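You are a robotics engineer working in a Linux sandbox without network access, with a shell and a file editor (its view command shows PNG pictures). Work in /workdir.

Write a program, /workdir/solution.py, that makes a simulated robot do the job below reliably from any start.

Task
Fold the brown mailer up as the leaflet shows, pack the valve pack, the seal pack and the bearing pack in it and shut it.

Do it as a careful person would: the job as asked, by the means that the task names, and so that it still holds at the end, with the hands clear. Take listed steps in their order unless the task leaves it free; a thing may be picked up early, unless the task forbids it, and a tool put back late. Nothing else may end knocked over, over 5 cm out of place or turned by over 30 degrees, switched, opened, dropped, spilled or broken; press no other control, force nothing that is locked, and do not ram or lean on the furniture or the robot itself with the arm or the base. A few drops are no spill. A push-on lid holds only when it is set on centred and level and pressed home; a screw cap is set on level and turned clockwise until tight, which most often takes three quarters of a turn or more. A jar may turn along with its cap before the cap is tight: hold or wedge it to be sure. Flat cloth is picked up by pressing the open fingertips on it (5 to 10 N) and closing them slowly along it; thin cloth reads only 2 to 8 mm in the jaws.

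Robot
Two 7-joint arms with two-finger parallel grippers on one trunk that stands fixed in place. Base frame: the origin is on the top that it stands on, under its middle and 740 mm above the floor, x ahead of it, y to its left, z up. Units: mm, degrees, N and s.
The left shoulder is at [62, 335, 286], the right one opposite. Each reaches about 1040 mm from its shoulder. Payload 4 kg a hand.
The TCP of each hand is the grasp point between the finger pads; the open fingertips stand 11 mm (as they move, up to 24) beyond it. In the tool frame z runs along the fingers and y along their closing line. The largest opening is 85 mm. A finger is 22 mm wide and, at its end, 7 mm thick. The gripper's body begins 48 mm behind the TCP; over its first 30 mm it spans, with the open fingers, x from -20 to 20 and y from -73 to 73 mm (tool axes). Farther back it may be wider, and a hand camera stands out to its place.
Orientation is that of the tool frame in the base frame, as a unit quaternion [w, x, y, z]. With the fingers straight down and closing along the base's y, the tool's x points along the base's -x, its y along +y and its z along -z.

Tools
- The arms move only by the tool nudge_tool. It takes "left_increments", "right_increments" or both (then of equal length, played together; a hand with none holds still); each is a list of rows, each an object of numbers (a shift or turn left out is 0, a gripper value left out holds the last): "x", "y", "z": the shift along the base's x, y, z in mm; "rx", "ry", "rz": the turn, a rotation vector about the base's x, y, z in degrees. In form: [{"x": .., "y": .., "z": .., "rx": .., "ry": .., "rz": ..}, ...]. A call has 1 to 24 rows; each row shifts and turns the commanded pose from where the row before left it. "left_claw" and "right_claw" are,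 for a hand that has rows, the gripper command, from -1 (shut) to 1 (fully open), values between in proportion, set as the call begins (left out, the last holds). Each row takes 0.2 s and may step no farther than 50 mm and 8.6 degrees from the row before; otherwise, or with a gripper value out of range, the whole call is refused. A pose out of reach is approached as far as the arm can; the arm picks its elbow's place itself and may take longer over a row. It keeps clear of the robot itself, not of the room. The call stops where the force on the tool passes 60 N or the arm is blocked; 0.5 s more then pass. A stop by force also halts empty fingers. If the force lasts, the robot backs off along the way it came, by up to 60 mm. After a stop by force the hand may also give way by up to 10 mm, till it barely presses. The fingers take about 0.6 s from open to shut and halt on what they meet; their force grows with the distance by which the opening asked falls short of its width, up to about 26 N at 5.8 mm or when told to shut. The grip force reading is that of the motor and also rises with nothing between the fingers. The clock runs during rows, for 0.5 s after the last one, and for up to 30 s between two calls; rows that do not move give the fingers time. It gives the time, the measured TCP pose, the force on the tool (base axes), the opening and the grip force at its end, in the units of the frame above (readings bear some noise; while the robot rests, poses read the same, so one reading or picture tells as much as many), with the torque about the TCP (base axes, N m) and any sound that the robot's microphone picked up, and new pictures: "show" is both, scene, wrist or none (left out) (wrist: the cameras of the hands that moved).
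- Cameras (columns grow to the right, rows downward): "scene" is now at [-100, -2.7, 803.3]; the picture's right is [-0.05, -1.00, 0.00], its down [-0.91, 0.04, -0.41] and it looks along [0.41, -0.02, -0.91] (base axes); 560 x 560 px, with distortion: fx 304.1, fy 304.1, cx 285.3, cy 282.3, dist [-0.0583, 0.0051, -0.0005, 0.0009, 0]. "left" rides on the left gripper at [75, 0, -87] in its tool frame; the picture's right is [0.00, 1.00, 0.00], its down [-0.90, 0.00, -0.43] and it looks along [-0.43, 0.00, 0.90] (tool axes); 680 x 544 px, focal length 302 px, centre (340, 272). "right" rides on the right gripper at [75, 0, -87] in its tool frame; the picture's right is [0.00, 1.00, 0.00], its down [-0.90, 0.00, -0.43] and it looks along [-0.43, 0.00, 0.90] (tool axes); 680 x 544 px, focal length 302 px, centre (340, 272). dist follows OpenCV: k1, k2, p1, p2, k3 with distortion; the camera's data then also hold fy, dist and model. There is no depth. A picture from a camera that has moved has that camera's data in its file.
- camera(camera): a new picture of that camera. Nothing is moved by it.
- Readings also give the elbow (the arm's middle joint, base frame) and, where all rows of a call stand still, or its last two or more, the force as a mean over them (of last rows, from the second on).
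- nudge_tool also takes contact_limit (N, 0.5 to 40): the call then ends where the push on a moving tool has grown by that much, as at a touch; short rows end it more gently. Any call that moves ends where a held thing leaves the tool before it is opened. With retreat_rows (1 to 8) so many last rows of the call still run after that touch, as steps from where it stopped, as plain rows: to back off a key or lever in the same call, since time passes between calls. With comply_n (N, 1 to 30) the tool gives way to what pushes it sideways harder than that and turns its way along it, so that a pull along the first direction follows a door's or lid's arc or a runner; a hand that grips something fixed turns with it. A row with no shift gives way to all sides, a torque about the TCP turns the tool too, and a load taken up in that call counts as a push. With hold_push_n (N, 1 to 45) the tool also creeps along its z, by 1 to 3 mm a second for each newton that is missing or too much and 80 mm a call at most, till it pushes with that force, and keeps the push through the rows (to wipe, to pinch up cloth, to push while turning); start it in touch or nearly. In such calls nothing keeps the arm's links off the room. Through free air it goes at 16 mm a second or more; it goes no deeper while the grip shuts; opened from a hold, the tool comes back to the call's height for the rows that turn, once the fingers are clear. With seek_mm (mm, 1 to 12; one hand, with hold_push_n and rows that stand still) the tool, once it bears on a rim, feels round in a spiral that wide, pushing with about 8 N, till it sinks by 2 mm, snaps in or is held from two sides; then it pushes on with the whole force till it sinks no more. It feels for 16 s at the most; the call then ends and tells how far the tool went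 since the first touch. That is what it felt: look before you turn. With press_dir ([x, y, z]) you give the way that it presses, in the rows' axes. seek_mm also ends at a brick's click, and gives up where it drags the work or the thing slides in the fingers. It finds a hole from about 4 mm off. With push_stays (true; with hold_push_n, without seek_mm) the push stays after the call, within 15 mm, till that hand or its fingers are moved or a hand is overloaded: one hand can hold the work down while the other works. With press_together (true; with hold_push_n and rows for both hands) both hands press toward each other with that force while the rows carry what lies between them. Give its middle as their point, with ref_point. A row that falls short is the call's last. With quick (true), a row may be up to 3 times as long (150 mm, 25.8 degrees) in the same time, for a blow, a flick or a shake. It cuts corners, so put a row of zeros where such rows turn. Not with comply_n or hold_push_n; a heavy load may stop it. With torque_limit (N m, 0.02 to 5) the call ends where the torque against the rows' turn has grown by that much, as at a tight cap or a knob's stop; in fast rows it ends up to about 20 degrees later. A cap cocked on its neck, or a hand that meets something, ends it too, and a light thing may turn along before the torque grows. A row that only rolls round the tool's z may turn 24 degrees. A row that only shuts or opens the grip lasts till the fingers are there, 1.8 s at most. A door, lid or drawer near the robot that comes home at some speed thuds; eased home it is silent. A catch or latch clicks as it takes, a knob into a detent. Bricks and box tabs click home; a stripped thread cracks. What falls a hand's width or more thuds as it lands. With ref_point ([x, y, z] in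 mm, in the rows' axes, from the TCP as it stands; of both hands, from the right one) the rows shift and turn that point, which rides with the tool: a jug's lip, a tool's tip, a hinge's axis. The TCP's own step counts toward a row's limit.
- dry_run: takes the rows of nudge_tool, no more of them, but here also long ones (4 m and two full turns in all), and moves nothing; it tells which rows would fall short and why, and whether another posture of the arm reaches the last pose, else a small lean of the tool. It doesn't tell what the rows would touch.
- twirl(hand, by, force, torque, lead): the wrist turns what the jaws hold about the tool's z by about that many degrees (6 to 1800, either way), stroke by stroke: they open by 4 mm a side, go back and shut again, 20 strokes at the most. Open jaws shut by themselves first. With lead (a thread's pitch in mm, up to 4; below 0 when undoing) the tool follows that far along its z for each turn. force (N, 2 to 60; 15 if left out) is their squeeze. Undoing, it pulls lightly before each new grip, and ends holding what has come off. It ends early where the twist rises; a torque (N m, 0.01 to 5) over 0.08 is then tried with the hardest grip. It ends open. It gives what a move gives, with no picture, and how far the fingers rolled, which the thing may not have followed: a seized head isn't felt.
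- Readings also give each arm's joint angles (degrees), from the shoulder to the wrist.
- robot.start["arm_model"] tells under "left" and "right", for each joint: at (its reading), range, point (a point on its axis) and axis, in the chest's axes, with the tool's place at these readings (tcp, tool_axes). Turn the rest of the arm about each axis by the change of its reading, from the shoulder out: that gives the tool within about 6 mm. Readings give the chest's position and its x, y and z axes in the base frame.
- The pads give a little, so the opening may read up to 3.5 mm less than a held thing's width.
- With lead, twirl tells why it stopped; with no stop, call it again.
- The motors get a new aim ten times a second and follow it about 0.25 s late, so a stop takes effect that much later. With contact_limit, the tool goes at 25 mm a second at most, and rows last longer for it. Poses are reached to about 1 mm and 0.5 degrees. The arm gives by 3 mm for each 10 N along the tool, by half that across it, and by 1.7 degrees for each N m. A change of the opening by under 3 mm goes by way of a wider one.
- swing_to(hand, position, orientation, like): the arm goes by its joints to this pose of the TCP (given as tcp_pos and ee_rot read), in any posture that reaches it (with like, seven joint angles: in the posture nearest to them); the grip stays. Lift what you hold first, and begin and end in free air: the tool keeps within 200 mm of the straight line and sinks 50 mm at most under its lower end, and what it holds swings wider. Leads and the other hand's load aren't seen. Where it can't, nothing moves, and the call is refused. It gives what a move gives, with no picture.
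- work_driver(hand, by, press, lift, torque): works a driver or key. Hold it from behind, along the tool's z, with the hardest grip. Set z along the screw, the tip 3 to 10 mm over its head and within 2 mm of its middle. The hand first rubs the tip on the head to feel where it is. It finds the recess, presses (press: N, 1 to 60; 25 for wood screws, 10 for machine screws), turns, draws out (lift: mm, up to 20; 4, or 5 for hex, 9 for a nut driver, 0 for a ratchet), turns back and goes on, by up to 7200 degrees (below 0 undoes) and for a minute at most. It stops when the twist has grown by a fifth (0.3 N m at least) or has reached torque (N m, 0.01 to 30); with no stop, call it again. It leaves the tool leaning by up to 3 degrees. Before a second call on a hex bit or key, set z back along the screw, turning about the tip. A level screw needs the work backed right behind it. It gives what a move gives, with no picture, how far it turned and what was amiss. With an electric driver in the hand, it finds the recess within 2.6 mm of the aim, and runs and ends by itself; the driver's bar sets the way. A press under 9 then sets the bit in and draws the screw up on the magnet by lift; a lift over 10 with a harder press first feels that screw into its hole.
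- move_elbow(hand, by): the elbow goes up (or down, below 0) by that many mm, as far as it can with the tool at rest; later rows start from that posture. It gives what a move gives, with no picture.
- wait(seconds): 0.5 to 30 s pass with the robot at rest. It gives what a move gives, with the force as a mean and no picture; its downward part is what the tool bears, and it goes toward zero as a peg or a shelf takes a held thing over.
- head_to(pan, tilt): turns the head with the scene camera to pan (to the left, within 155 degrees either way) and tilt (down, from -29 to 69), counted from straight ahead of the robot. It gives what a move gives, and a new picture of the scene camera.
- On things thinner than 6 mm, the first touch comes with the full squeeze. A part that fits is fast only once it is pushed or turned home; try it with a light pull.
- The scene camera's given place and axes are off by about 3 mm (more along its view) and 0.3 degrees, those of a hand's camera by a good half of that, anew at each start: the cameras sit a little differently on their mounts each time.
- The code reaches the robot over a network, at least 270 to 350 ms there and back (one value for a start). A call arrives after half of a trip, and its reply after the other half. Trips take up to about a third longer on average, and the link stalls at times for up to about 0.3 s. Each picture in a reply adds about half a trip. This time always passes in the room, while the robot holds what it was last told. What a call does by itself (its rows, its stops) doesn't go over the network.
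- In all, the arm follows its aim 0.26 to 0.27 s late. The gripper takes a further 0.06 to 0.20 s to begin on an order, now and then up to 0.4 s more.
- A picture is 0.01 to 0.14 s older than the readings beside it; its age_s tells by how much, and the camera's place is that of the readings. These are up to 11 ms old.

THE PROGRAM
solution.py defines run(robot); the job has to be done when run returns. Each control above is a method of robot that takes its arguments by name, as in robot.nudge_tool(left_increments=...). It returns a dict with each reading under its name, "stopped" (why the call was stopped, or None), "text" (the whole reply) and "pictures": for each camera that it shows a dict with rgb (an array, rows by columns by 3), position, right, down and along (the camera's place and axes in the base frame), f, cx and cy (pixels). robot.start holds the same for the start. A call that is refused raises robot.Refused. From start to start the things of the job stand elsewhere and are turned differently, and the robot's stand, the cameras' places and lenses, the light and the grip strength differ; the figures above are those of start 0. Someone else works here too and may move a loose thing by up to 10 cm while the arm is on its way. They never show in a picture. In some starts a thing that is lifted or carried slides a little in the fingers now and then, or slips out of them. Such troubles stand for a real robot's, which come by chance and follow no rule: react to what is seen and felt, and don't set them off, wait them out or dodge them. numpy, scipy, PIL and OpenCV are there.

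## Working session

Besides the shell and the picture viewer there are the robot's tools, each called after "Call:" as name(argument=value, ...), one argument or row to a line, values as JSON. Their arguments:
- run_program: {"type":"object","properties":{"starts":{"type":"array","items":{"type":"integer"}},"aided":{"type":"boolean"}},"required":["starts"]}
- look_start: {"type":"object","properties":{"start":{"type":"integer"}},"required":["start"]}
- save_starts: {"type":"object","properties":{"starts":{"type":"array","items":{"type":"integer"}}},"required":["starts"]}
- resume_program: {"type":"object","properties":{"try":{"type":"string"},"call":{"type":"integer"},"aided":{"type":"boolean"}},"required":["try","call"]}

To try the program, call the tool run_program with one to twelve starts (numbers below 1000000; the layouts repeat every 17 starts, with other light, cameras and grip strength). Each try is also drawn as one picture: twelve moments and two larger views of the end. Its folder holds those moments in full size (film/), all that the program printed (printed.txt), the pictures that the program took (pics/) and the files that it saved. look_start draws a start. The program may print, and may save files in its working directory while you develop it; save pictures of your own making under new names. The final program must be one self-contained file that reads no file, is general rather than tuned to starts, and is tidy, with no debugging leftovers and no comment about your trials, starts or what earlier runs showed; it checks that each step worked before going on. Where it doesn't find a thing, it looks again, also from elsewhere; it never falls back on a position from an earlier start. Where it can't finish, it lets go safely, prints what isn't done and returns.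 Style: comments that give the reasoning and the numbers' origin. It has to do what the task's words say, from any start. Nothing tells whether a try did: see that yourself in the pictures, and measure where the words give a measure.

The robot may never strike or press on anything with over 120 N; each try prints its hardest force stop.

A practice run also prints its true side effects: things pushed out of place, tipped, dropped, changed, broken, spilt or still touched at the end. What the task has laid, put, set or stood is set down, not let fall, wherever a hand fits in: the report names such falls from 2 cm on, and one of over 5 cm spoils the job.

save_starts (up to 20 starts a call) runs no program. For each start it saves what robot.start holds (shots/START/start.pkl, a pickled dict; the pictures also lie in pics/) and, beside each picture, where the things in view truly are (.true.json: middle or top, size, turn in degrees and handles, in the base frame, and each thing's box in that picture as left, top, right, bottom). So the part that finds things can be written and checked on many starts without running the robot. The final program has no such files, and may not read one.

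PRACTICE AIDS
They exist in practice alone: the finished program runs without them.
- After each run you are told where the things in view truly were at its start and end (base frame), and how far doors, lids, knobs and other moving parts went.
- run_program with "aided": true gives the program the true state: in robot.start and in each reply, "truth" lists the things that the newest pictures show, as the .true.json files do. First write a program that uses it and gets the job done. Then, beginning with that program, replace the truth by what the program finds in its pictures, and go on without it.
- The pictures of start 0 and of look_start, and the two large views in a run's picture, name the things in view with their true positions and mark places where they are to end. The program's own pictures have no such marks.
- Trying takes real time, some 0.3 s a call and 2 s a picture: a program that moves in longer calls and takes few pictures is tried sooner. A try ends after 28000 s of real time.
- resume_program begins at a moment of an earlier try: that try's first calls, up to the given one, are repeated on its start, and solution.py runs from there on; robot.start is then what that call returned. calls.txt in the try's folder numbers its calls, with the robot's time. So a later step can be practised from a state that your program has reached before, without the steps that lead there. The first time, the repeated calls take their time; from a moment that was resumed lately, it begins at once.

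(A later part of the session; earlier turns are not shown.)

```bash
cd /workdir; cat dev/see.py dev/scene.py
```

```text
# ------------------------------------------------------------------ seeing

CAMERA_NAMES = ("scene", *HANDS)
ROUND = np.array([unit(p) for p in itertools.product((-1, 0, 1), repeat=3) if any(p)])


def disc(radius):
    return cv2.getStructuringElement(cv2.MORPH_ELLIPSE, (2 * radius + 1,) * 2)


def opened(mask, radius):
    return cv2.morphologyEx(mask.astype(np.uint8), cv2.MORPH_OPEN, disc(radius))


def grown(mask, radius):
    return cv2.dilate(mask.astype(np.uint8), disc(radius)) > 0


def robot_parts(rig, camera):
    """The robot as convex sets of points, a little too big, without the parts behind this camera."""
    links = [((-50, 0, 0), (15, 0, 90), 62), ((0, 0, 100), (-160, 0, 750), 33)]
    parts = []
    for hand in HANDS:
        joints = rig.joint_places(hand)
        chain = [joints[0] * (1, 1, 0), *joints[1:]]
        links += list(zip(chain, chain[1:], (62, 72, 68, 66, 56, 54)))[:4 if hand == camera else 6]
        corners = hand_corners(rig.pose(hand), float(round(rig.width(hand))), 2.5).reshape(-1, 8, 3)
        parts += [corners[0], *corners[7 if hand == camera else 1:]]
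    return parts + [np.vstack([a + r * ROUND, b + r * ROUND]) for a, b, r in links]


class View:
    """A picture without lens distortion, and what its pixels show by their colour."""

    def __init__(self, camera, picture, parts, load, mount, level):
        self.camera, self.rgb = camera, picture["rgb"]
        self.focal = np.array([picture["f"], picture.get("fy", picture["f"])])
        self.centre = np.array([picture["cx"], picture["cy"]]) - 0.5
        self.given = np.array(picture["position"], float), np.column_stack([picture[k] for k in ("right", "down", "along")])
        self.remount(mount)
        if "dist" in picture:
            lens = np.vstack([np.column_stack([np.diag(self.focal), self.centre]), W])
            self.rgb = cv2.undistort(self.rgb, lens, np.array(picture["dist"], float))
        red, green, blue = np.moveaxis(cv2.GaussianBlur(self.rgb.astype(np.float32), (0, 0), 0.8), -1, 0)
        # Shares of the whole light stay the same in the arms' shadows. In warmth the
        # card reads 0.15 to 0.28, by the camera's cast (level), and white 0.2 less.
        self.light = red + green + blue + 20
        self.warm, self.green, self.blue = ((3 * c + 20 - self.light) / self.light for c in (red, green, blue))
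        self.yellow = (self.blue < -0.34) & (self.green > 0.11) & (red > green)
        self.table = (self.green > 0.075) & (green > red + 3) & (green > blue + 3) & ~self.yellow
        self.robot, self.load = self.covered(parts), load
        self.classify(level)

    def classify(self, level):
        self.level = level
        self.card = (self.warm > level - 0.1) & ~self.yellow
        # The table tints the robot a little, so only strong colours count as seen past it.
        past = (self.card | self.yellow | self.table & (self.green > 0.11) | (self.blue > 0.25)) & (self.light > 150)
        self.hidden = grown(opened(self.robot & ~past, 1), 3)

    def remount(self, mount):
        """Correct the camera's given place by a shift (mm) and a turn (degrees) in its own axes."""
        place, axes = self.given
        self.place, self.axes = place + axes @ mount[:3], axes @ Rotation.from_rotvec(mount[3:], degrees=True).as_matrix()

    def local(self, points):
        return (points - self.place) @ self.axes

    def project(self, points):
        local = self.local(points)
        return local[..., :2] / np.maximum(local[..., 2:], 8) * self.focal + self.centre

    def drawn(self, polygons):
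        mask = np.zeros(self.rgb.shape[:2], np.uint8)
        for polygon in polygons:
            cv2.fillPoly(mask, [(np.clip(polygon, -8000, 8000) * 8).round().astype(np.int32)], 1, shift=3)
        return mask

    def covered(self, bodies):
        """The pixels that convex sets of points cover."""
        return self.drawn([cv2.convexHull(self.project(p).astype(np.float32)) for p in bodies if (self.local(p)[:, 2] > 15).any()]) > 0

    def sample(self, image, pixels, outside=0):
        pixels = pixels.astype(np.float32)
        return cv2.remap(image.astype(np.float32), pixels[..., 0], pixels[..., 1], cv2.INTER_LINEAR, borderValue=outside)

    def silhouette(self, box):
        return self.drawn([self.project(face) for face in box.faces()])

    def agreement(self, box):
        """How much card, and how much else, shows inside the mailer's outline, in square mm."""
        inside = (self.silhouette(box) > 0) & ~self.hidden
        # Packs may show in the hand, and in the box once that stands.
        packs = self.load + [box.to_base(CORNERS * (92, 56, 11) + 14 * W)] * (box.rolled() == 2)
        scale = max(np.linalg.norm(box.origin - self.place), 250) / self.focal[0]
        return np.array([np.count_nonzero(inside & self.card), np.count_nonzero(inside & ~self.card & ~self.covered(packs))]) * scale ** 2

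    def edges(self, box, mm):
        """Where the card's edge shows within so many mm of the mailer's outline.

        For each point of the outline that it is found at: the point, its
        panel, the way that moves it outward in the picture, and how far out
        the edge lies (mm)."""
        points, along, normal, panel = box.rims()
        local = self.local(points)
        scale = np.maximum(local[:, 2], 1) / self.focal[0]
        across = (self.project(points + along) - self.project(points)) @ [[0, -1], [1, 0]]
        across /= np.linalg.norm(across, axis=1, keepdims=True) + 1e-9
        points, normal, panel, local, scale = (np.concatenate([a, a]) for a in (points, normal, panel, local, scale))
        across = np.concatenate([across, -across])
        way = np.column_stack([across, -(across * local[:, :2]).sum(1) / np.maximum(local[:, 2], 1)]) @ self.axes.T
        points = points + HINGE_W * normal * np.sign((normal * way).sum(1, keepdims=True))
        pixels = self.project(points)
        covered = self.sample(self.silhouette(box), pixels[:, None] + across[:, None] * [[-3], [2.2], [4], [7]], 1) > 0.3
        keep = covered[:, 0] & ~covered[:, 1:].any(1) & (local[:, 2] > 50)
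        points, panel, way, scale, pixels, across = (a[keep] for a in (points, panel, way, scale, pixels, across))
        if not keep.any():
            return points, panel, way, scale, scale
        steps = np.arange(-44, 45)
        line = pixels[:, None] + across[:, None] * steps[:, None]
        warm, hidden = self.sample(self.warm, line), self.sample(self.hidden, line, 1)
        inner, outer = (sum(np.roll(warm, s * k, 1) for k in (2, 3)) / 2 for s in (1, -1))
        found = ((inner > self.level - 0.1) & (outer < self.level - 0.11) & (inner - outer > 0.08)
                 & (sum(np.roll(hidden, k, 1) for k in (-3, 0, 3)) < 0.1)
                 & (abs(steps) <= np.clip(mm / scale, 2, 40)[:, None]))
        rise = np.roll(warm, 1, 1) - np.roll(warm, -1, 1)
        found &= (rise >= np.roll(rise, 1, 1)) & (rise >= np.roll(rise, -1, 1))
        best = np.argmin(np.where(found, abs(steps), 99), 1)
        # Blur mixes the colours in proportion, so the card's share summed across the edge places it within a pixel.
        near = np.take_along_axis(self.sample(self.warm * self.light, line), np.clip(best[:, None] + np.arange(-3, 4), 0, 88), 1)
        share = np.clip((near - near[:, -1:]) / np.maximum(near[:, :1] - near[:, -1:], 1), 0, 1)
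        out = (steps[best] + share.sum(1) - 3.5) * scale
        return tuple(a[found.any(1)] for a in (points, panel, way, out, scale))


# How far off the cameras' given places and axes are (mm, degrees), as the robot's maker states.
MOUNT_SPREAD = np.array([(2.5, 2.5, 4, 0.25, 0.25, 0.25)] + [(1.4, 1.4, 2, 0.14, 0.14, 0.14)] * 2).ravel()


def agreement(views, box):
    return sum(view.agreement(box) for view in views) @ (1, -1)


def climbed(views, box, steps):
    """The place near the mailer's where its outline takes in most card."""
    best = agreement(views, box)
    for step in steps:
        for _ in range(6):
            moves = [box.moved(*(np.array([box.x, box.y, box.yaw]) + s * step * way)) for way in (U, V, W / 3) for s in (1, -1)]
            scores = [agreement(views, move) for move in moves]
            if max(scores) <= best:
                break
            best, box = max(scores), moves[np.argmax(scores)]
    return box


def sought(views, box):
    """The same on a grid of places up to 120 mm and 36 degrees away."""
    steps = itertools.product(range(-120, 121, 40), range(-120, 121, 40), range(-36, 37, 18))
    return max((box.moved(box.x + x, box.y + y, box.yaw + yaw) for x, y, yaw in steps), key=lambda box: agreement(views, box))


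def swept(views, box, name):
    """The fold at which a panel best covers the card in view; where the views cannot tell, the expected one."""
    angles = box.folds[name] + np.arange(-120, 61, 8)
    angles = angles[(angles > -25) & (angles < 135)]
    scores = [agreement(views, box.folded({name: a})) - 10 * abs(a - box.folds[name]) for a in angles]
    return box.folded({name: angles[np.argmax(scores)]})


class Eyes:
    """Takes pictures, fits the mailer's outline to them, and learns from that how the cameras sit."""

    def __init__(self, rig):
        self.rig = rig
        self.mounts, self.doubt = np.zeros(18), np.diag(MOUNT_SPREAD ** 2)
        self.levels = dict.fromkeys(CAMERA_NAMES, 0.2)

    def mount(self, camera, mounts):
        return mounts.reshape(3, 6)[CAMERA_NAMES.index(camera)]

    def view(self, camera, picture=None):
        picture = picture or self.rig.picture(camera)
        load = [self.rig.point(hand, END) + 48 * ROUND for hand in self.rig.laden]
        return View(camera, picture, robot_parts(self.rig, camera), load, self.mount(camera, self.mounts), self.levels[camera])

    def learn_colours(self, views, box):
        for camera in CAMERA_NAMES:
            own = [view for view in views if view.camera == camera]
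            warmth = np.concatenate([view.warm[(view.silhouette(box) > 0) & ~view.hidden] for view in own])
            if len(warmth) > 2000:
                self.levels[camera] = float(np.median(warmth))
            for view in own:
                view.classify(self.levels[camera])

    def fit(self, views, guess, loose, far):
        """The mailer that best fits the card's edges, with the cameras' mounts that go with it.

        loose tells for folds by how many degrees they may be off; far does so
        for the place, in mm. Gauss-Newton steps, each on the edges that lie
        nearest to the last outline, within an ever narrower band."""
        prior = block_diag(np.diag(np.array([far, far, far / 2.5, *loose.values()]) ** -2.0), np.linalg.inv(self.doubt))
        moves = np.array([[name in line_of(panel) for name in loose] for panel in PANELS]).reshape(len(PANELS), -1)
        change, box = np.zeros(len(prior)), guess
        for band in np.geomspace(1.6 * max(far, min(1.2 * max(loose.values(), default=0), 14)), 2.5, 9):
            stiffness, pull, fitting = prior.copy(), -prior @ change, 0
            for view in views:
                view.remount(self.mount(view.camera, self.mounts + change[-18:]))
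                points, panel, way, out, scale = view.edges(box, band)
                turning = lambda axis, about: np.radians((np.cross(axis, points - about) * way).sum(1))
                columns = [way[:, 0], way[:, 1], turning(W, box.origin)]
                columns += [turning(*box.crease(name)) * moves[panel, k] for k, name in enumerate(loose)]
                for camera in CAMERA_NAMES:
                    own = -1.0 * (camera == view.camera)
                    columns += [own * way @ a for a in view.axes.T] + [own * turning(a, view.place) for a in view.axes.T]
                slopes = np.column_stack(columns)
                # An edge is good to half a pixel and the outline to 0.7 mm; neighbours err alike, so count one in five.
                noise = np.hypot(0.7, scale / 2)
                weights = 0.2 / noise ** 2 / (1 + (out / np.maximum(band / 3, noise)) ** 2)
                stiffness += slopes.T @ (slopes * weights[:, None])
                pull += slopes.T @ (out * weights)
                fitting += np.count_nonzero(abs(out) < 1.5 * noise)
            change += np.linalg.solve(stiffness, pull)
            box = guess.moved(guess.x + change[0], guess.y + change[1], guess.yaw + change[2]).folded(
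                {name: guess.folds[name] + angle for name, angle in zip(loose, change[3:])})
        doubt = np.linalg.inv(stiffness)
        card, other = sum(view.agreement(box) for view in views)
        return Fit(box, dict(zip(("x", "y", "yaw", *loose), np.sqrt(np.diag(doubt)))), fitting, other / max(card + other, 1),
                   self.mounts + change[-18:], doubt[-18:, -18:])

    def adopt(self, fit):
        """Keep the mounts of a good fit. Fits share their errors, so some doubt always stays."""
        self.mounts, self.doubt = fit.mounts, fit.doubt + np.diag((0.06 * MOUNT_SPREAD) ** 2)


# spread: what is left open of the place and of each fold; edges: how many points
# of the outline lie on an edge; stray: the share of the outline that shows no card.
Fit = collections.namedtuple("Fit", "box spread edges stray mounts doubt")


# ---------------------------------------------------------------- the room
# Maps look straight down on the table, in cells of 4 mm; rows run along x.

CELL = 4.0
MAP_FROM = np.array([-900.0, -1300.0])
MAP = MAP_FROM + CELL * np.moveaxis(np.mgrid[:550, :650], 0, -1)


def mapped(views, what, height=0.0):
    """For each cell, in how many views it shows what(view)."""
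    points = np.dstack([MAP, np.full(MAP.shape[:2], height)])
    return sum(view.sample(what(view), view.project(points)) for view in views)


def cells(points):
    """Points of the base frame as (column, row) of the maps."""
    return ((np.asarray(points)[..., :2] - MAP_FROM) / CELL)[..., ::-1]


def read(image, points):
    """A map's values at points of the base frame."""
    index = np.clip(cells(points).round().astype(int), 0, np.array(image.shape[::-1]) - 1)
    return image[index[..., 1], index[..., 0]]


def painted(polygons):
    mask = np.zeros(MAP.shape[:2], np.uint8)
    for polygon in polygons:
        cv2.fillPoly(mask, [(cells(polygon) * 8).round().astype(np.int32)], 1, shift=3)
    return mask


def blobs(mask, least):
    """The places of the cells of each patch of at least so many square mm, the largest first."""
    _, labels, stats, _ = cv2.connectedComponentsWithStats(mask.astype(np.uint8))
    areas = stats[1:, cv2.CC_STAT_AREA] * CELL ** 2
    return [MAP[labels == k + 1] for k in np.argsort(-areas) if areas[k] >= least]


class Rectangle:
    """The least rectangle round points on the table; its first axis is the long one."""

    def __init__(self, points):
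        middle, size, angle = cv2.minAreaRect(np.asarray(points, np.float32))
        self.middle, self.half = np.array(middle), np.sort(size)[::-1] / 2
        self.yaw = angle + 90 * (size[1] > size[0])
< truncated lines 288-311 >
...:
    green = blobs(opened(mapped(views, lambda view: view.table & ~view.robot) > 0.5, 4), 15000)
    return Rectangle(np.vstack(green)) if green else None


class Room:
    """The table, the leaflet that stands at its back and the walls that may stand round it."""

    def __init__(self, views, table, box):
        self.table = table
        other = mapped(views, lambda view: ~view.table & ~view.robot & (view.light > 200))
        other = other > mapped(views, lambda view: view.table & ~view.hidden) + 0.5
        other = opened(other & (table.inside(MAP) > 8) & ~grown(painted(box.faces()), 3), 7)
        # Glare can bleach the table too, but only the leaflet has brown drawings on it.
        brown = mapped(views, lambda view: view.card & ~view.robot) > 0.5
        patches = [patch for patch in blobs(other, 5000) if read(brown, patch).sum() * CELL ** 2 > 500]
        hulls = [cv2.convexHull(np.vstack(patches).astype(np.float32))[:, 0]] if patches else []
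        self.open = (table.inside(MAP) > 0) & ~grown(painted(hulls), 3)
        self.back = table.axes[:, 1] * np.sign(table.local(hulls[0].mean(0) if hulls else 2 * table.middle - box.origin[:2])[1])
        self.leaflets = []
        for hull in hulls:
            # It stands on the long side of its patch that faces the table's front. It is 420 mm wide, hidden or not,
            # and the shadow under it takes some 10 mm off the patch.
            corners = cv2.approxPolyDP(hull, 9, True)[:, 0]
            sides = [(a, b) for a, b in zip(corners, np.roll(corners, -1, 0)) if ((a + b) / 2 - hull.mean(0)) @ self.back < 0]
            a, b = max(sides, key=lambda side: abs(np.subtract(*side) @ table.axes[:, 0]) - abs(np.subtract(*side) @ self.back))
            rear = unit((b - a) @ [[0, 1], [-1, 0]])
            rear *= np.sign(rear @ self.back)
            self.leaflets.append(((a + b) / 2 - 10 * rear, rear, 210 + abs(420 - np.linalg.norm(b - a)) / 2))

    def gap(self, points):
        """Distance to the walls and to the leaflet, an A3 board that leans back by 27 degrees.

        A wall is taken to stand at the table's back and 170 mm beyond each end;
        the front is where a person would stand."""
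        places, z = points[..., :2] - self.table.middle, points[..., 2]
        gap = np.minimum(self.table.half[1] + 20 - places @ self.back, self.table.half[0] + 170 - abs(places @ self.table.axes[:, 0]))
        for foot, rear, half in self.leaflets:
            places = points[..., :2] - foot
            beyond = np.stack([abs(places @ (rear[1], -rear[0])) - half, z * sin(27) - places @ rear * cos(27), z - 270])
            gap = np.minimum(gap, np.linalg.norm(np.maximum(beyond, 0), axis=0) + np.minimum(beyond.max(0), 0))
        return gap


# --------------------------------------------------------------- the packs

PACK_SIZES = {"valve pack": (85, 40, 20), "seal pack": (60, 45, 17), "bearing pack": (75, 35, 17)}


class Pack(collections.namedtuple("Pack", "x y yaw size base")):
    """A pack as it lies: size is its length, width and height that way up, base the height that it lies on."""

    def pose(self):
        return np.array([self.x, self.y, self.base]), turn(W, self.yaw)

    def corners(self, spare=0.0):
        middle = (self.x, self.y, self.base + self.size[2] / 2)
        return CORNERS * (np.divide(self.size, 2) + (spare, spare, 0)) @ turn(W, self.yaw).T + middle

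    def points(self):
        grid = np.stack(np.meshgrid(*(np.linspace(-a / 2, a / 2, 2 + int(a / 10)) for a in self.size)), -1).reshape(-1, 3)
        return grid @ turn(W, self.yaw).T + (self.x, self.y, self.base + self.size[2] / 2)


def likeness(view, name):
    """How much each pixel looks like this pack: its own colour counts fully, its white label less."""
    blue = (view.blue > 0.2) & ~view.table
    plain = ~(blue | view.yellow | view.card | view.table)
    if name == "bearing pack":
        # Its dark rim is so thin that from afar it only darkens the table's green.
        own = grown(plain, 2) & (view.light < 0.85 * cv2.blur(view.light, (21, 21)))
        plain = grown(plain, 1)
    else:
        own = blue if name == "valve pack" else view.yellow
    # Blurred into the label, yellow takes on the card's colour.
    plain |= view.card & grown(own, 3) & (name == "seal pack")
    return np.where(view.hidden, 0, np.where(own, 1, np.where(plain, 0.8, -1))).astype(np.float32), own


def fit_pack(views, name, seeds, base=0.0, tumbled=False):
    """The pack near one of the seeds whose outline takes in most of its colours, and how sure that is (0 to 1)."""
    looks = [(view, *likeness(view, name)) for view in views]

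    def sums(pack, spare=0.0):
        """Likeness, own colour and visible area inside the outline, summed over the views."""
        total = np.zeros(3)
        for view, like, own in looks:
            outline = view.project(pack.corners(spare))
            low, high = np.clip(np.int32([outline.min(0), outline.max(0) + 2]), 0, like.shape[::-1])
            if (high > low).all() and view.local(pack.corners())[:, 2].min() > 40:
                window = slice(low[1], high[1]), slice(low[0], high[0])
                mask = np.zeros(like[window].shape, np.uint8)
                cv2.fillConvexPoly(mask, cv2.convexHull(np.int32((outline - low) * 8)), 255, cv2.LINE_AA, 3)
                total += [(mask * image[window]).sum(dtype=float) for image in (like, own, ~view.hidden)]
        return total

    def climb(pack, steps):
        best = sums(pack)[0]
        for step in steps:
            for _ in range(8):
                moves = [pack._replace(**{key: getattr(pack, key) + s * step * (1 + (key == "yaw"))})
                         for key in ("x", "y", "yaw") for s in (1, -1)]
                scores = [sums(move)[0] for move in moves]
                if max(scores) <= best:
                    break
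                best, pack = max(scores), moves[np.argmax(scores)]
        return pack

    def sureness(pack):
        """Its colours must fill the outline and end there."""
        (like, own, seen), around = sums(pack), sums(pack, 7)
        ring = (around[0] - like) / max(around[2] - seen, 1)
        return (like / max(seen, 1) - (1 + ring) / 2) * min(8 * own / max(seen, 1), 1) * min(seen / (150 * 255), 1)

    length, width, height = PACK_SIZES[name]
    found = []
    for x, y in seeds:
        # A pack that has slipped from the hand may have come to lie on its side.
        for size, odds in (((length, width, height), 1), ((length, height, width), 0.85), ((width, height, length), 0.7))[:1 + 2 * tumbled]:
            tries = [Pack(x, y, yaw, size, base) for yaw in range(0, 180, 20)]
            if sums(tries[0], 15)[1] > 10 * 255:
                pack = climb(max(tries, key=lambda pack: sums(pack)[0]), (8, 4, 2))
                found.append((sureness(pack) * odds, pack))
    sure, pack = max(found, key=lambda item: item[0], default=(0, None))
    return (climb(pack, (1, 0.5)), sure) if sure > 0.3 else (None, sure)


def pack_seeds(views, free):
    """Middles of small patches on the free part of the table that are neither table nor card."""
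    seeds = []
    for view in views:
        other = mapped([view], lambda view: ~view.table & ~(view.card & ~grown(view.yellow, 3)) & ~view.hidden, 15) > 0.5
        for patch in blobs(opened(other & free, 1), 500):
            if len(patch) * CELL ** 2 < 12000 and all(np.linalg.norm(patch.mean(0) - seed) > 20 for seed in seeds):
                seeds.append(patch.mean(0))
    return seeds


# --------------------------------------------------------------- the scene

# A pack counts as found from SURE on. A fit is poor if more than STRAY of its outline shows no card;
# the finished box is smaller, and its shaded inside shows little colour.
SURE, STRAY = 0.5, 0.06
# Degrees by which a fold may be off: of a panel that was just worked on, and of one that is locked in.
MOVED, LOCKED = 15.0, 1.5


def is_good(fit):
    return fit.stray < STRAY * (1 + fit.box.rolled()) and fit.edges > 60


class Scene:
    """What is known of the room, the mailer and the packs that lie about, and the looks that keep it true."""

    def __init__(self, rig):
        self.rig, self.eyes = rig, Eyes(rig)
        self.room, self.box, self.packs = None, None, {}
        self.doubts = {}

    def cloud(self, without=None):
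        """Points on all that a hand could brush."""
        return np.vstack([self.box.to_base(self.box.points()), *(pack.points() for name, pack in self.packs.items() if name != without)])

    def head_view(self, pan, tilt=60):
        return self.eyes.view("scene", self.rig.turn_head(pan, tilt))

    def head_to(self, point):
        """The head turns about an axis 160 mm behind the origin, 800 mm up."""
        x, y = point[0] + 160, point[1]
        return self.head_view(np.degrees(np.arctan2(y, x)), min(np.degrees(np.arctan2(800, np.hypot(x, y) - 60)), 68))

    def panorama(self):
        return [self.head_view(pan) for pan in (-125, -60, 125, 60, 0)]

    def survey(self):
        rig, eyes = self.rig, self.eyes
        views = [eyes.view(camera, rig.robot.start["pictures"][camera]) for camera in CAMERA_NAMES]
        for hand in HANDS:
            rig.take_posture(hand, 25)
        for _ in range(2):
            views += self.panorama()
            table = find_table([view for view in views if view.camera == "scene"])
            self.box = table and find_blank(views, table)
            if self.box:
                break
            # The arms may hide it: they go straight up, and all cameras look again.
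            rig.play({hand: [shifted(rig.aim[hand], 120 * W)] for hand in HANDS})
            views += [eyes.view(hand) for hand in HANDS]
        else:
            raise Trouble("the mailer is not in sight")
        eyes.learn_colours(views, self.box)
        fit = eyes.fit(views, self.box, {}, 8)
        eyes.adopt(fit)
        self.box, self.room = fit.box, Room([view for view in views if view.camera == "scene"], table, fit.box)
        rig.obstacles.append(lambda points: self.room.gap(points))
        # From where they wait, the arms hide other parts of the table.
        self.park()
        views += [self.head_to(foot) for foot, *_ in self.room.leaflets if foot[0] > 0] + [eyes.view(hand) for hand in HANDS]
        self.room = Room([view for view in views if view.camera == "scene"], table, self.box)
        self.find_packs(PACK_SIZES, itertools.chain([views], self.tour()))

    def park(self, hands=HANDS):
        return self.rig.go({hand: pose for hand in hands if (pose := self.rig.parked(hand))}, self.cloud())

    def expect(self, folds, doubt=MOVED):
        """Take these creases to be folded about so till the next look. Those that were never bent stay flat."""
        self.box = self.box.folded(folds)
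        self.doubts |= {name: doubt for name, angle in folds.items() if angle}

    def look(self):
        """Find the mailer's place and folds anew, starting from what is expected."""
        eyes = self.eyes
        views = [self.head_to(self.box.origin), *map(eyes.view, HANDS)]
        fit = self.fitted(views, self.box, 5)
        if is_good(fit) and fit.edges > 150 and not any(self.box.folds["top", s] for s in (1, -1)):
            eyes.adopt(fit)
        # It may have slid, or someone has moved it.
        for wide in (False, True):
            if not is_good(fit):
                guess = climbed(views, sought(views, self.box) if wide else self.box, (24, 12, 6, 3))
                fit = max(fit, self.fitted(views, guess, 6), key=lambda fit: agreement(views, fit.box))
        # Card creeps, a panel may still lean on the finger that bent it, and what stays hidden stays in doubt.
        self.doubts |= {name: max(np.hypot(fit.spread[name], 3.5), 0.6 * doubt) for name, doubt in self.doubts.items()
                        if doubt > LOCKED and fit.spread[name] < 3.3}
        self.doubts = {name: doubt for name, doubt in self.doubts.items() if name not in EARS}
        self.box = fit.box
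        return self.box

    def fitted(self, views, guess, far):
        """The better of two fits: from the guess, and from the folds that a sweep of each doubtful panel finds."""
        other = guess
        for name in PANELS:
            if self.doubts.get(name, 0) > MOVED / 2:
                found = swept(views, other, name)
                # From 45 degrees on an ear is seen against other card; then the way it was folded tells more than its outline.
                if name not in EARS or found.folds[name] < 45:
                    other = found
        guesses = [guess, other][:1 + (max(abs(other.folds[name] - guess.folds[name]) for name in PANELS) > 10)]
        loose = {name: min(doubt, 4) if name in EARS else doubt for name, doubt in self.doubts.items()}
        fits = [self.eyes.fit(views, box, loose, far) for box in guesses]
        return max(fits, key=lambda fit: agreement(views, fit.box))

    def tour(self):
        """Views from ever new places: each hand looks into the box, if that stands, and down all round its arm's foot."""
        places = [(hand, self.rig.overhead(hand, bearing, 380, 240)) for bearing in (0, 65, -50, 130) for hand in HANDS]
        if self.box.rolled():
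            inside = [(hand, self.box.place(((0, 0, 130), frame(-W, side)))) for hand in HANDS for side in (U, -U, -V)]
            places.insert(0, max(inside, key=lambda item: self.rig.survey(item[0], stack(item[1:]), 85)[0][0]))
        for hand, pose in places:
            if self.rig.go({hand: pose}, self.cloud()):
                yield [self.eyes.view(hand), self.head_to(pose[0])]

    def search(self, name, last=None):
        """A pack, looked for from where the hands are and then from elsewhere; it may have been moved or have tumbled."""
        rig = self.rig
        near = last[:2] if last else min((rig.pose(hand)[0] for hand in HANDS), key=lambda place: place[2])
        views = [*map(self.eyes.view, HANDS), self.head_to(near)]
        pack, odds = fit_pack(views, name, [last[:2]], tumbled=last.size != PACK_SIZES[name]) if last else (None, 0)
        if odds > SURE:
            self.packs[name] = pack
        else:
            self.find_packs([name], itertools.chain([views], self.tour()), tumbled=True)
        return self.packs.get(name)

    def find_packs(self, names, looks, tumbled=False):
        """Go on looking till each of these packs has been seen well; failing that, the best sight of it counts."""
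        sure = dict.fromkeys(names, 0)
        for name in names:
            self.packs.pop(name, None)
        for views in looks:
            seeds = pack_seeds(views, self.room.open)
            for name in [name for name in names if sure[name] < SURE]:
                pack, odds = fit_pack(views, name, seeds, tumbled=tumbled)
                if pack and odds > sure[name]:
                    self.packs[name], sure[name] = pack, odds
            if min(sure.values()) >= SURE:
                return
```

```bash
cd /workdir; cat dev/dbg.py dev/rl.py dev/q10.py dev/q13.py dev/q14.py dev/q7.py dev/q12.py; ls runs | tail -30
```

```text
# ---- development helpers (not part of the final program)
import pickle, time, traceback, copy
np.set_printoptions(precision=1,suppress=True,linewidth=250)
MOCK=globals().get('MOCK',False)
OVERRIDE=globals().get('OVERRIDE',False)
NAMES={'front wall':'front','back wall':'back','lid':'lid','tuck flap':'tuck'}
for _s,_n in ((1,'right'),(-1,'left')):
    for _a,_b in (('front ear','front ear'),('back ear','back ear'),('outer wall','outer'),('wall top','top'),('inner wall','inner'),('lid wing','wing')): NAMES[f'{_n} {_a}']=(_b,_s)
def short(n): return n if isinstance(n,str) else ''.join(w[0] for w in n[0].split())+'+-'[n[1]<0]
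class D: log=None; truth={}; fresh=set(); job=None; looks=[]; calls=0; brief=[]; seen={}; replies=[]; snaps={}
def say(*a,brief=False):
    line=' '.join(map(str,a))
    if D.log: D.log.write(line+'\n'); D.log.flush()
    if brief: D.brief.append(line)
def now(): return f"[{D.calls} {D.job.rig.reply['time_s']:.0f}s]"
class Rec:
    def __init__(s,r): s.r=r; s.start=r.start; s.Refused=r.Refused; s.note(r.start)
    def note(s,x):
        if x.get('pictures'):
            for t in x.get('truth') or []:
                n=t['name'].replace('brown mailer ',''); D.truth[n]=t; D.fresh.add(n)
    def __getattr__(s,n):
        def f(**k):
            x=getattr(s.r,n)(**k); D.calls+=1; s.note(x)
            if not MOCK: D.replies.append((D.calls,n,k,{a:({c:{i:j for i,j in p.items() if i!='rgb'} for c,p in b.items()} if a=='pictures' and b else b) for a,b in x.items() if a!='arm_model'}))
            return x
        return f
def true_box(old):
    m=D.truth.get('brown mailer') if 'brown mailer' in D.fresh else None
    folds={NAMES[n]:t['now'] for n,t in D.truth.items() if n in NAMES and n in D.fresh}
    return (Mailer(*m['centre'][:2],m['yaw'],old.folds|folds) if m else old.folded(folds)),folds,m
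def pack_box(b): return (b.x,b.y,b.yaw,dict(b.folds))
def tilt_of(p):
    a=p[1]; c=a[:,0]; return f"lean({np.degrees(np.arctan2(-a[0,2],-a[2,2])):.0f},{np.degrees(np.arcsin(np.clip(-a[1,2],-1,1))):.0f},{'+-'[int(c[np.abs(c[:2]).argmax()]<0)]}{'uv'[np.abs(c[:2]).argmax()]})@{(p[0]+a@END).round()}"
def wrapm(cls,name):
    def deco(f):
        old=getattr(cls,name); setattr(cls,name,lambda s,*a,**k: f(old,s,*a,**k))
    return deco
FITS=[]
@wrapm(Eyes,'fit')
def _(old,s,*a,**k):
    f=old(s,*a,**k); FITS.append(f); return f
@wrapm(Scene,'look')
def _(old,s,*a,**k):
    if MOCK: return old(s,*a,**k)
    D.fresh=set(); del FITS[:]; c=D.calls; t=time.process_time()
    rec=dict(call=c,guess=pack_box(s.box),doubts=dict(s.doubts),mounts=s.eyes.mounts,doubt=s.eyes.doubt,levels=dict(s.eyes.levels))
    g=s.box; box=old(s,*a,**k); fit=next((f for f in FITS if f.box is box),FITS[-1]); T,folds,m=true_box(box)
    rec|=dict(fit=pack_box(box),true=pack_box(T),known=list(folds),floor=bool(m)); D.looks.append(rec)
    line=f"  look{now()} ({box.x:.0f},{box.y:.0f},{box.yaw:.0f}) shift {apart(g,box):.0f} edges {fit.edges} stray {fit.stray:.3f} n{len(FITS)} cpu {time.process_time()-t:.1f}"
    ch={n:a for n,a in box.folds.items() if abs(a-D.seen.get(n,0))>2.5 or rec['doubts'].get(n,0)>7}; D.seen|=ch
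    line+=' '+' '.join(f"{short(n)}={a:.0f}"+(f"~{fit.spread[n]:.0f}" if fit.spread.get(n,0)>2.5 else '') for n,a in ch.items())
    if D.truth:
        bad={n:a for n,a in folds.items() if abs(a-box.folds[n])>3.5}
        line+=(f" | err {apart(T,box):.1f}"+(f" tilt {m['tilt']:.0f}" if m['tilt']>2 else '') if m else ' | nofloor')+''.join(f" {short(n)}:{box.folds[n]:.0f}/{a:.0f}" for n,a in bad.items())
        if OVERRIDE:
            big={n:a for n,a in bad.items() if abs(a-box.folds[n])>9 and n[0]!='top' or n[0]=='top' and abs(a-box.folds[n])>25}
            if big or apart(T,box)>7:
                s.box=box=T.folded({n:0 for n in PANELS if n not in s.doubts and abs(T.folds[n])<6}); line+=' OVERRIDE'; D.brief.append(f'OVR{D.calls}')
    say(line); return box
@wrapm(Rig,'play')
def _(old,s,paths,*a,**k):
    r=old(s,paths,*a,**k); m=D.job.scene.box
    if m and not MOCK:
        extra=[l[:90] for l in s.reply['text'].split('\n') if any(w in l for w in ('sound','hear','click','reach','itself','crack'))]+[str(s.reply['stopped'])[:110]]*bool(s.reply['stopped'])
        say('   ',now(),*[f"{h[0]}{m.from_base(s.point(h,(0,0,reach(s.opening[h])))).round()} F{s.force(h)@m.axes} w{s.width(h)}" for h in paths],*extra)
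    return r
@wrapm(Job,'approach')
def _(old,s,step):
    try: w=old(s,step)
    except Trouble as e:
        say('  approach failed:',e,len(step.plans),len(step.holds),[(round(p.score),p.hand) for p in s.chooser.pairings(step,s.scene.box)][:8]); raise
    say(f"  way{now()} {w.score:.0f}",w.hand,tilt_of(w.plan.poses[0]),'hold',tilt_of(w.hold.poses[-1])); return w
@wrapm(Chooser,'places')
def _(old,s,box):
    t=time.process_time(); w,p=old(s,box); say('places',*[np.round([b.x,b.y,b.yaw]) for b in (box,w,p)],'cpu',round(time.process_time()-t)); return w,p
def pack_line(s,name):
    p=s.packs.get(name); t=D.truth.get(name) if name in D.fresh else None
    return f"{name} {p and np.round(p[:3])} {p and p.size} true {t and np.round([*t['centre'],t['yaw']])}"
@wrapm(Scene,'search')
def _(old,s,name,*a):
    D.fresh=set(); c=D.calls; r=old(s,name,*a); say('  search',now(),D.calls-c,pack_line(s,name)); return r
@wrapm(Job,'reach_over')
def _(old,s,*a):
    h,g,t=r=old(s,*a); say('  grasp',h,g.jaws,tilt_of(g.poses[0]),'to',t[0].round()); return r
@wrapm(Rig,'route')
def _(old,s,goals,*a):
    t=time.process_time(); r=old(s,goals,*a); t=time.process_time()-t
    if r is None:
        for h,p in goals.items():
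            o=s.survey(OTHER[h],stack([s.pose(OTHER[h])]),0)[1]; say('   margins',h,s.margins(h,stack([s.pose(h)]),s.opening[h],o,a[0]),s.margins(h,stack([p]),s.opening[h],o,a[0]))
    if r is None or t>4: say('  route','FAILED' if r is None else 'slow',round(t),{h:p[0].round() for h,p in goals.items()})
    return r
@wrapm(Scene,'survey')
def _(old,s):
    old(s)
    for n in PACK_SIZES: say(' ',pack_line(s,n))
    if not MOCK: pickle.dump(dict(table=vars(s.room.table),room={k:v for k,v in vars(s.room).items() if k!='table'},box=(s.box.x,s.box.y,s.box.yaw),packs={n:tuple(p) for n,p in s.packs.items()},reply={k:v for k,v in s.rig.reply.items() if k!='pictures'}),open('scene.pkl','wb'))
def action(name):
    @wrapm(Job,name)
    def _(old,s,*a):
        label=' '.join([name]+[getattr(x,'__name__',None) or (short(x) if isinstance(x,(str,tuple)) and name not in('drag','tip_floor') else str(x) if isinstance(x,int) else '') for x in a]).strip()
        if name=='tip_floor': say('  tip',round(a[0].score),a[0].hand,tilt_of(a[0].plan.poses[1]),'hold',tilt_of(a[0].hold.poses[-1]))
        say(label,now()); D.brief.append(label.replace(' pack','').replace(' ','_'))
        try: return old(s,*a)
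        except Trouble as e: say('  !!',type(e).__name__,e,now()); D.brief.append(f'!!({str(e)[:50]})@{D.calls}'); raise
for _n in 'swing prise haul drag tip_floor overfold fold_ear bend roll carry fold_wing shut'.split(): action(_n)
@wrapm(Rig,'raise_elbow')
def _(old,s,h):
    c,t=D.calls,s.reply['time_s']; off=lambda: np.linalg.norm(s.arms[h].elbow(s.arms[h].joints(s.pose(h)))-s.reply[h+'_elbow']); a=off(); p=s.pose(h)
    old(s,h)
    if D.calls>c or a>60: say('    elbow',now(),h,round(a),'->',round(off()),f"{s.reply['time_s']-t:.1f}s tool {gap(p,s.pose(h))[0]:.1f}",s.reply['stopped'] or '')
def snap(j):
    sc,r=j.scene,j.rig
    if MOCK or not sc.box: return
    D.snaps[D.calls]=dict(box=pack_box(sc.box),doubts=dict(sc.doubts),packs={n:tuple(p) for n,p in sc.packs.items()},eyes=(sc.eyes.mounts,sc.eyes.doubt,dict(sc.eyes.levels)),
        rig={k:copy.deepcopy(getattr(r,k)) for k in 'aim opening pressing gripping laden'.split()},hold=j.hold and tuple(j.hold),reply={k:v for k,v in r.reply.items() if k!='pictures'})
    D.snaps['taken']=j.taken
for _n in ('attempt','pack'):
    @wrapm(Job,_n)
    def _(old,s,*a):
        snap(s); return old(s,*a)
def restore(robot,folder,call):
    L=pickle.load(open(f'/workdir/runs/{folder}/log.pkl','rb')); d=L['snaps'][call]; S=pickle.load(open(f'/workdir/runs/{folder}/scene.pkl','rb')); pickle.dump(S,open('scene.pkl','wb'))
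    robot.start=L['start']; D.calls=call
    j=Job(robot); sc,r=j.scene,j.rig; vars(r).update(d['rig']); r.reply=d['reply']; j.hold=d['hold'] and Plan(*d['hold']); j.taken=L['snaps']['taken']
    sc.room=Room.__new__(Room); vars(sc.room).update(S['room']); sc.room.table=Rectangle.__new__(Rectangle); vars(sc.room.table).update(S['table']); r.obstacles.append(lambda p: sc.room.gap(p))
    sc.box=Mailer(*d['box']); sc.doubts=d['doubts']; sc.packs={n:Pack(*p) for n,p in d['packs'].items()}; sc.eyes.mounts,sc.eyes.doubt,sc.eyes.levels=d['eyes']; j.chooser=Chooser(r,sc.room)
    return j
def resumed(robot):
    j=restore(robot,*RESUME[:2])
    try: RESUME[2](j)
    except Trouble as e: print('Stopped',e)
    j.finish()
_run=resumed if 'RESUME' in globals() else run
_init=Job.__init__
def _keep(s,r): _init(s,r); D.job=s
Job.__init__=_keep
def run(robot):
    D.log=open(globals().get('LOG','log.txt'),'w'); t=time.process_time()
    try: _run(Rec(robot))
    except Exception: say(traceback.format_exc()); print(traceback.format_exc()[-900:])
    finally:
        if not MOCK: pickle.dump(dict(looks=D.looks,replies=D.replies,snaps=D.snaps,start={k:v for k,v in D.job.rig.robot.start.items() if k!='pictures'}),open('log.pkl','wb'))
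        print(' '.join(D.brief[-globals().get('TAIL',8):]),now(),'cpu',round(time.process_time()-t))
exec(open('/workdir/dev/lib2.py').read())
def load_run(d):
    L=pickle.load(open(f'runs/{d}/log.pkl','rb')); r=Rb(); r.start=L['start']; return L,Rig(r)
def texts(L,*calls):
    for c,n,k,x in L['replies']:
        if c in calls: print(c,n,{a:(len(b) if isinstance(b,list) else b) for a,b in k.items()},x['stopped'],'\n',x['text'][:420])
def views_of(d,L,rig,call):
    """the three views of the look that began after this call"""
    lk=[l for l in L['looks'] if l['call']==call][0]; eyes=Eyes(rig); eyes.mounts,eyes.doubt,eyes.levels=lk['mounts'],lk['doubt'],dict(lk['levels'])
    files={}
    for f in sorted(glob.glob(f'runs/{d}/pics/*.json')):
        if not f.endswith('true.json'): j=json.load(open(f)); files.setdefault((tuple(np.round(j['position'],1)),j.get('age_s')),[]).append(f[:-5]+'.png')
    views=[]
    for c,n,k,x in L['replies']:
        if call<c<=call+3:
            if n=='head_to': rig.reply=x
            for cam,p in x['pictures'].items():
                f=files[tuple(np.round(p['position'],1)),p.get('age_s')]; f=min(f,key=lambda q: abs(int(os.path.basename(q).split('_')[0])-c-8))
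                views.append(eyes.view(cam,p|{'rgb':np.array(Image.open(f).convert('RGB'))}))
    return lk,eyes,views
def overlay(views,boxes,name='pics/m.png',w=620,mask=False):
    ims=[]
    for v in views:
        im=v.rgb.copy()
        if mask:
            bad=(v.silhouette(boxes[0])>0)&~v.hidden&~v.card; im[bad]=(255,0,255); im[v.hidden]//=2
        for b,col in zip(boxes,((255,255,0),(0,255,255))):
            for f in b.faces()[::2]: cv2.polylines(im,[np.clip(v.project(f),-5000,5000).round().astype(np.int32)],True,col)
        ims.append(cv2.resize(im,(680,544)) if v.camera!='scene' else cv2.resize(im[120:440,80:480],(680,544)))
    sheet(ims,3,w,name)
def load_snap(d,call):
    L,rig=load_run(d); s=L['snaps'][call]; S=pickle.load(open(f'runs/{d}/scene.pkl','rb')); sc=Scene(rig); vars(rig).update(s['rig']); rig.reply=s['reply']
    sc.room=Room.__new__(Room); vars(sc.room).update(S['room']); sc.room.table=Rectangle.__new__(Rectangle); vars(sc.room.table).update(S['table']); rig.obstacles.append(sc.room.gap)
    sc.box=Mailer(*s['box']); sc.doubts=s['doubts']; sc.packs={n:Pack(*p) for n,p in s['packs'].items()}
    return L,rig,sc,Chooser(rig,sc.room)
exec(open('/workdir/dev/rl.py').read())
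def relook(d,L,rig,lk,guess=None):
    _,eyes,views=views_of(d,L,rig,lk['call']); sc=Scene(rig); sc.eyes=eyes; sc.box=guess or Mailer(*lk['guess']); sc.doubts=dict(lk['doubts'])
    it=iter(views[1:]); sc.head_to=lambda p: views[0]; eyes.view=lambda c: next(it)
    F=[]; old=eyes.fit
    def f(*a): r=old(*a); F.append(r); return r
    eyes.fit=f; t=time.time(); b=sc.look(); fit=[x for x in F if x.box is b][0]
    return b,fit,len(F),time.time()-t
if __name__=='__main__':
    d=sys.argv[1]; L,rig=load_run(d); rng=np.random.default_rng(0)
    for c in sys.argv[2:]:
        lk=[l for l in L['looks'] if l['call']==abs(int(c))-3][0]; T=Mailer(*lk['true']); g=None
        if int(c)<0: g=Mailer(*lk['guess']); a=rng.uniform(0,360); g=g.moved(g.x+100*cos(a),g.y+100*sin(a),g.yaw+rng.uniform(-20,20))
        b,fit,n,t=relook(d,L,rig,lk,g); print(c,'err',round(apart(b,T),1),'edges',fit.edges,'stray',round(fit.stray,3),n,round(t,1))
exec(open('/workdir/dev/q10.py').read().split("if __name__")[0])
np.set_printoptions(precision=1,suppress=True,linewidth=220)
for d in sys.argv[2:]:
    L,rig=load_run(d); first=min([c for c,n,k,x in L['replies'] if k.get('hold_push_n')==45] or [999]); prev=None
    if d.endswith('t3') or d.startswith('049'): first=999
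    for lk in L['looks']:
        T,F,G=(Mailer(*lk[k]) for k in ('true','fit','guess'))
        if lk['call']<first and lk['floor'] and apart(T,F)>float(sys.argv[1]):
            b,fit,n,t=relook(d,L,rig,lk)
            print(d[9:],lk['call']+3,'err',T.from_base(F.origin)[:2],round(wrap(F.yaw-T.yaw),1),'guess',T.from_base(G.origin)[:2],'moved',prev and round(apart(prev,T),1),'now',round(apart(b,T),1),'sp',np.array([fit.spread[k] for k in('x','y','yaw')]),fit.edges,round(fit.stray,3))
        prev=T
exec(open('/workdir/dev/rl.py').read())
rows=[]
for a in sys.argv[1:]:
    d,c=a.split(':'); L,rig=load_run(d); lk,eyes,views=views_of(d,L,rig,int(c)-3); T=Mailer(*lk['true'])
    print({k:round(v) for k,v in lk['doubts'].items()}); print({k:(round(lk['guess'][3][k]),round(lk['fit'][3][k]),round(T.folds[k])) for k in T.folds if abs(lk['guess'][3][k]-T.folds[k])>3 or abs(lk['fit'][3][k]-T.folds[k])>3})
    for v in views:
        im=v.rgb.copy(); im[v.hidden]//=2; im[(v.silhouette(T)>0)&~v.hidden&~v.card]=(255,0,255); z=1
        if v.camera=='scene': z=2; im=cv2.resize(im,None,fx=2,fy=2)
        p,panel,way,out,sc=v.edges(T,18)
        for q,w,o in zip(p,way,out):
            a_,b_=(v.project(q)*z).round().astype(int),(v.project(q+w*o)*z).round().astype(int)
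            cv2.line(im,tuple(a_.tolist()),tuple(b_.tolist()),(0,255,255) if abs(o)<2.5 else (255,0,0),2)
        if z==2: m=(v.project(T.origin)*2).astype(int); im=im[max(m[1]-272,0):,max(m[0]-340,0):][:544,:680]
        rows.append(cv2.resize(im,(680,544)))
sheet(rows,3,600)
exec(open('/workdir/dev/rl.py').read())
d=sys.argv[1]; L,rig=load_run(d); call=int(sys.argv[2])-3
lk,eyes,views=views_of(d,L,rig,call); overlay(views,[Mailer(*lk['fit'])]+[Mailer(*lk['true'])]*(len(sys.argv)<4),mask=len(sys.argv)>3)
exec(open('/workdir/dev/rl.py').read())
np.set_printoptions(precision=1,suppress=True,linewidth=220)
for d in sys.argv[1:]:
    L,rig=load_run(d); R={c:(n,k,x) for c,n,k,x in L['replies']}
    starts=[c for c,(n,k,x) in R.items() if k.get('hold_push_n')==45 and R[c-1][1].get('hold_push_n')!=45]
    for c in starts:
        lk=[l for l in L['looks'] if l['call']<c][-1]; nx=[l for l in L['looks'] if l['call']>c][0]; T=Mailer(*lk['true']); F=Mailer(*lk['fit']); f=T.folds
        h=[q for q in HANDS if q+'_increments' in R[c][1]][0]; seq=[]; e=c
        while R[e][1].get('hold_push_n')==45: e+=1
        rig.reply=R[c-1][2]; s=int(np.sign(T.from_base(rig.pose(h)[0])[0]))
        for i in range(c-1,min(e,c+3)):
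            rig.reply=R[i][2]; seq.append(f"{T.from_base(rig.point(h,END)).round(1)}{(rig.force(h)@T.axes).round()}w{rig.width(h)}")
        ck=sum(R[i][2]['text'].count('click') for i in range(c,e))
        print(d[:3]+d[9:],c,s,'OK' if ck>1 else 'no',e-c,f"f{f['front']:.1f} b{f['back']:.1f} e{f['front ear',s]:.0f},{f['back ear',s]:.0f} H{rig.force(OTHER[h])[2]:.0f} err{T.from_base(F.origin)[:2]}",*seq)
046_start6
047_start17
047_start18
047_start19
047_start20
047_start21
047_start22
047_start23
047_start24
047_start25
048_start10
048_start12
048_start16
048_start4
049_start1
049_start10
049_start12
049_start16
049_start4
049_start5
050_start0
050_start1
050_start10
050_start12
050_start16
050_start3
050_start4
050_start5
050_start6
050_start9
```

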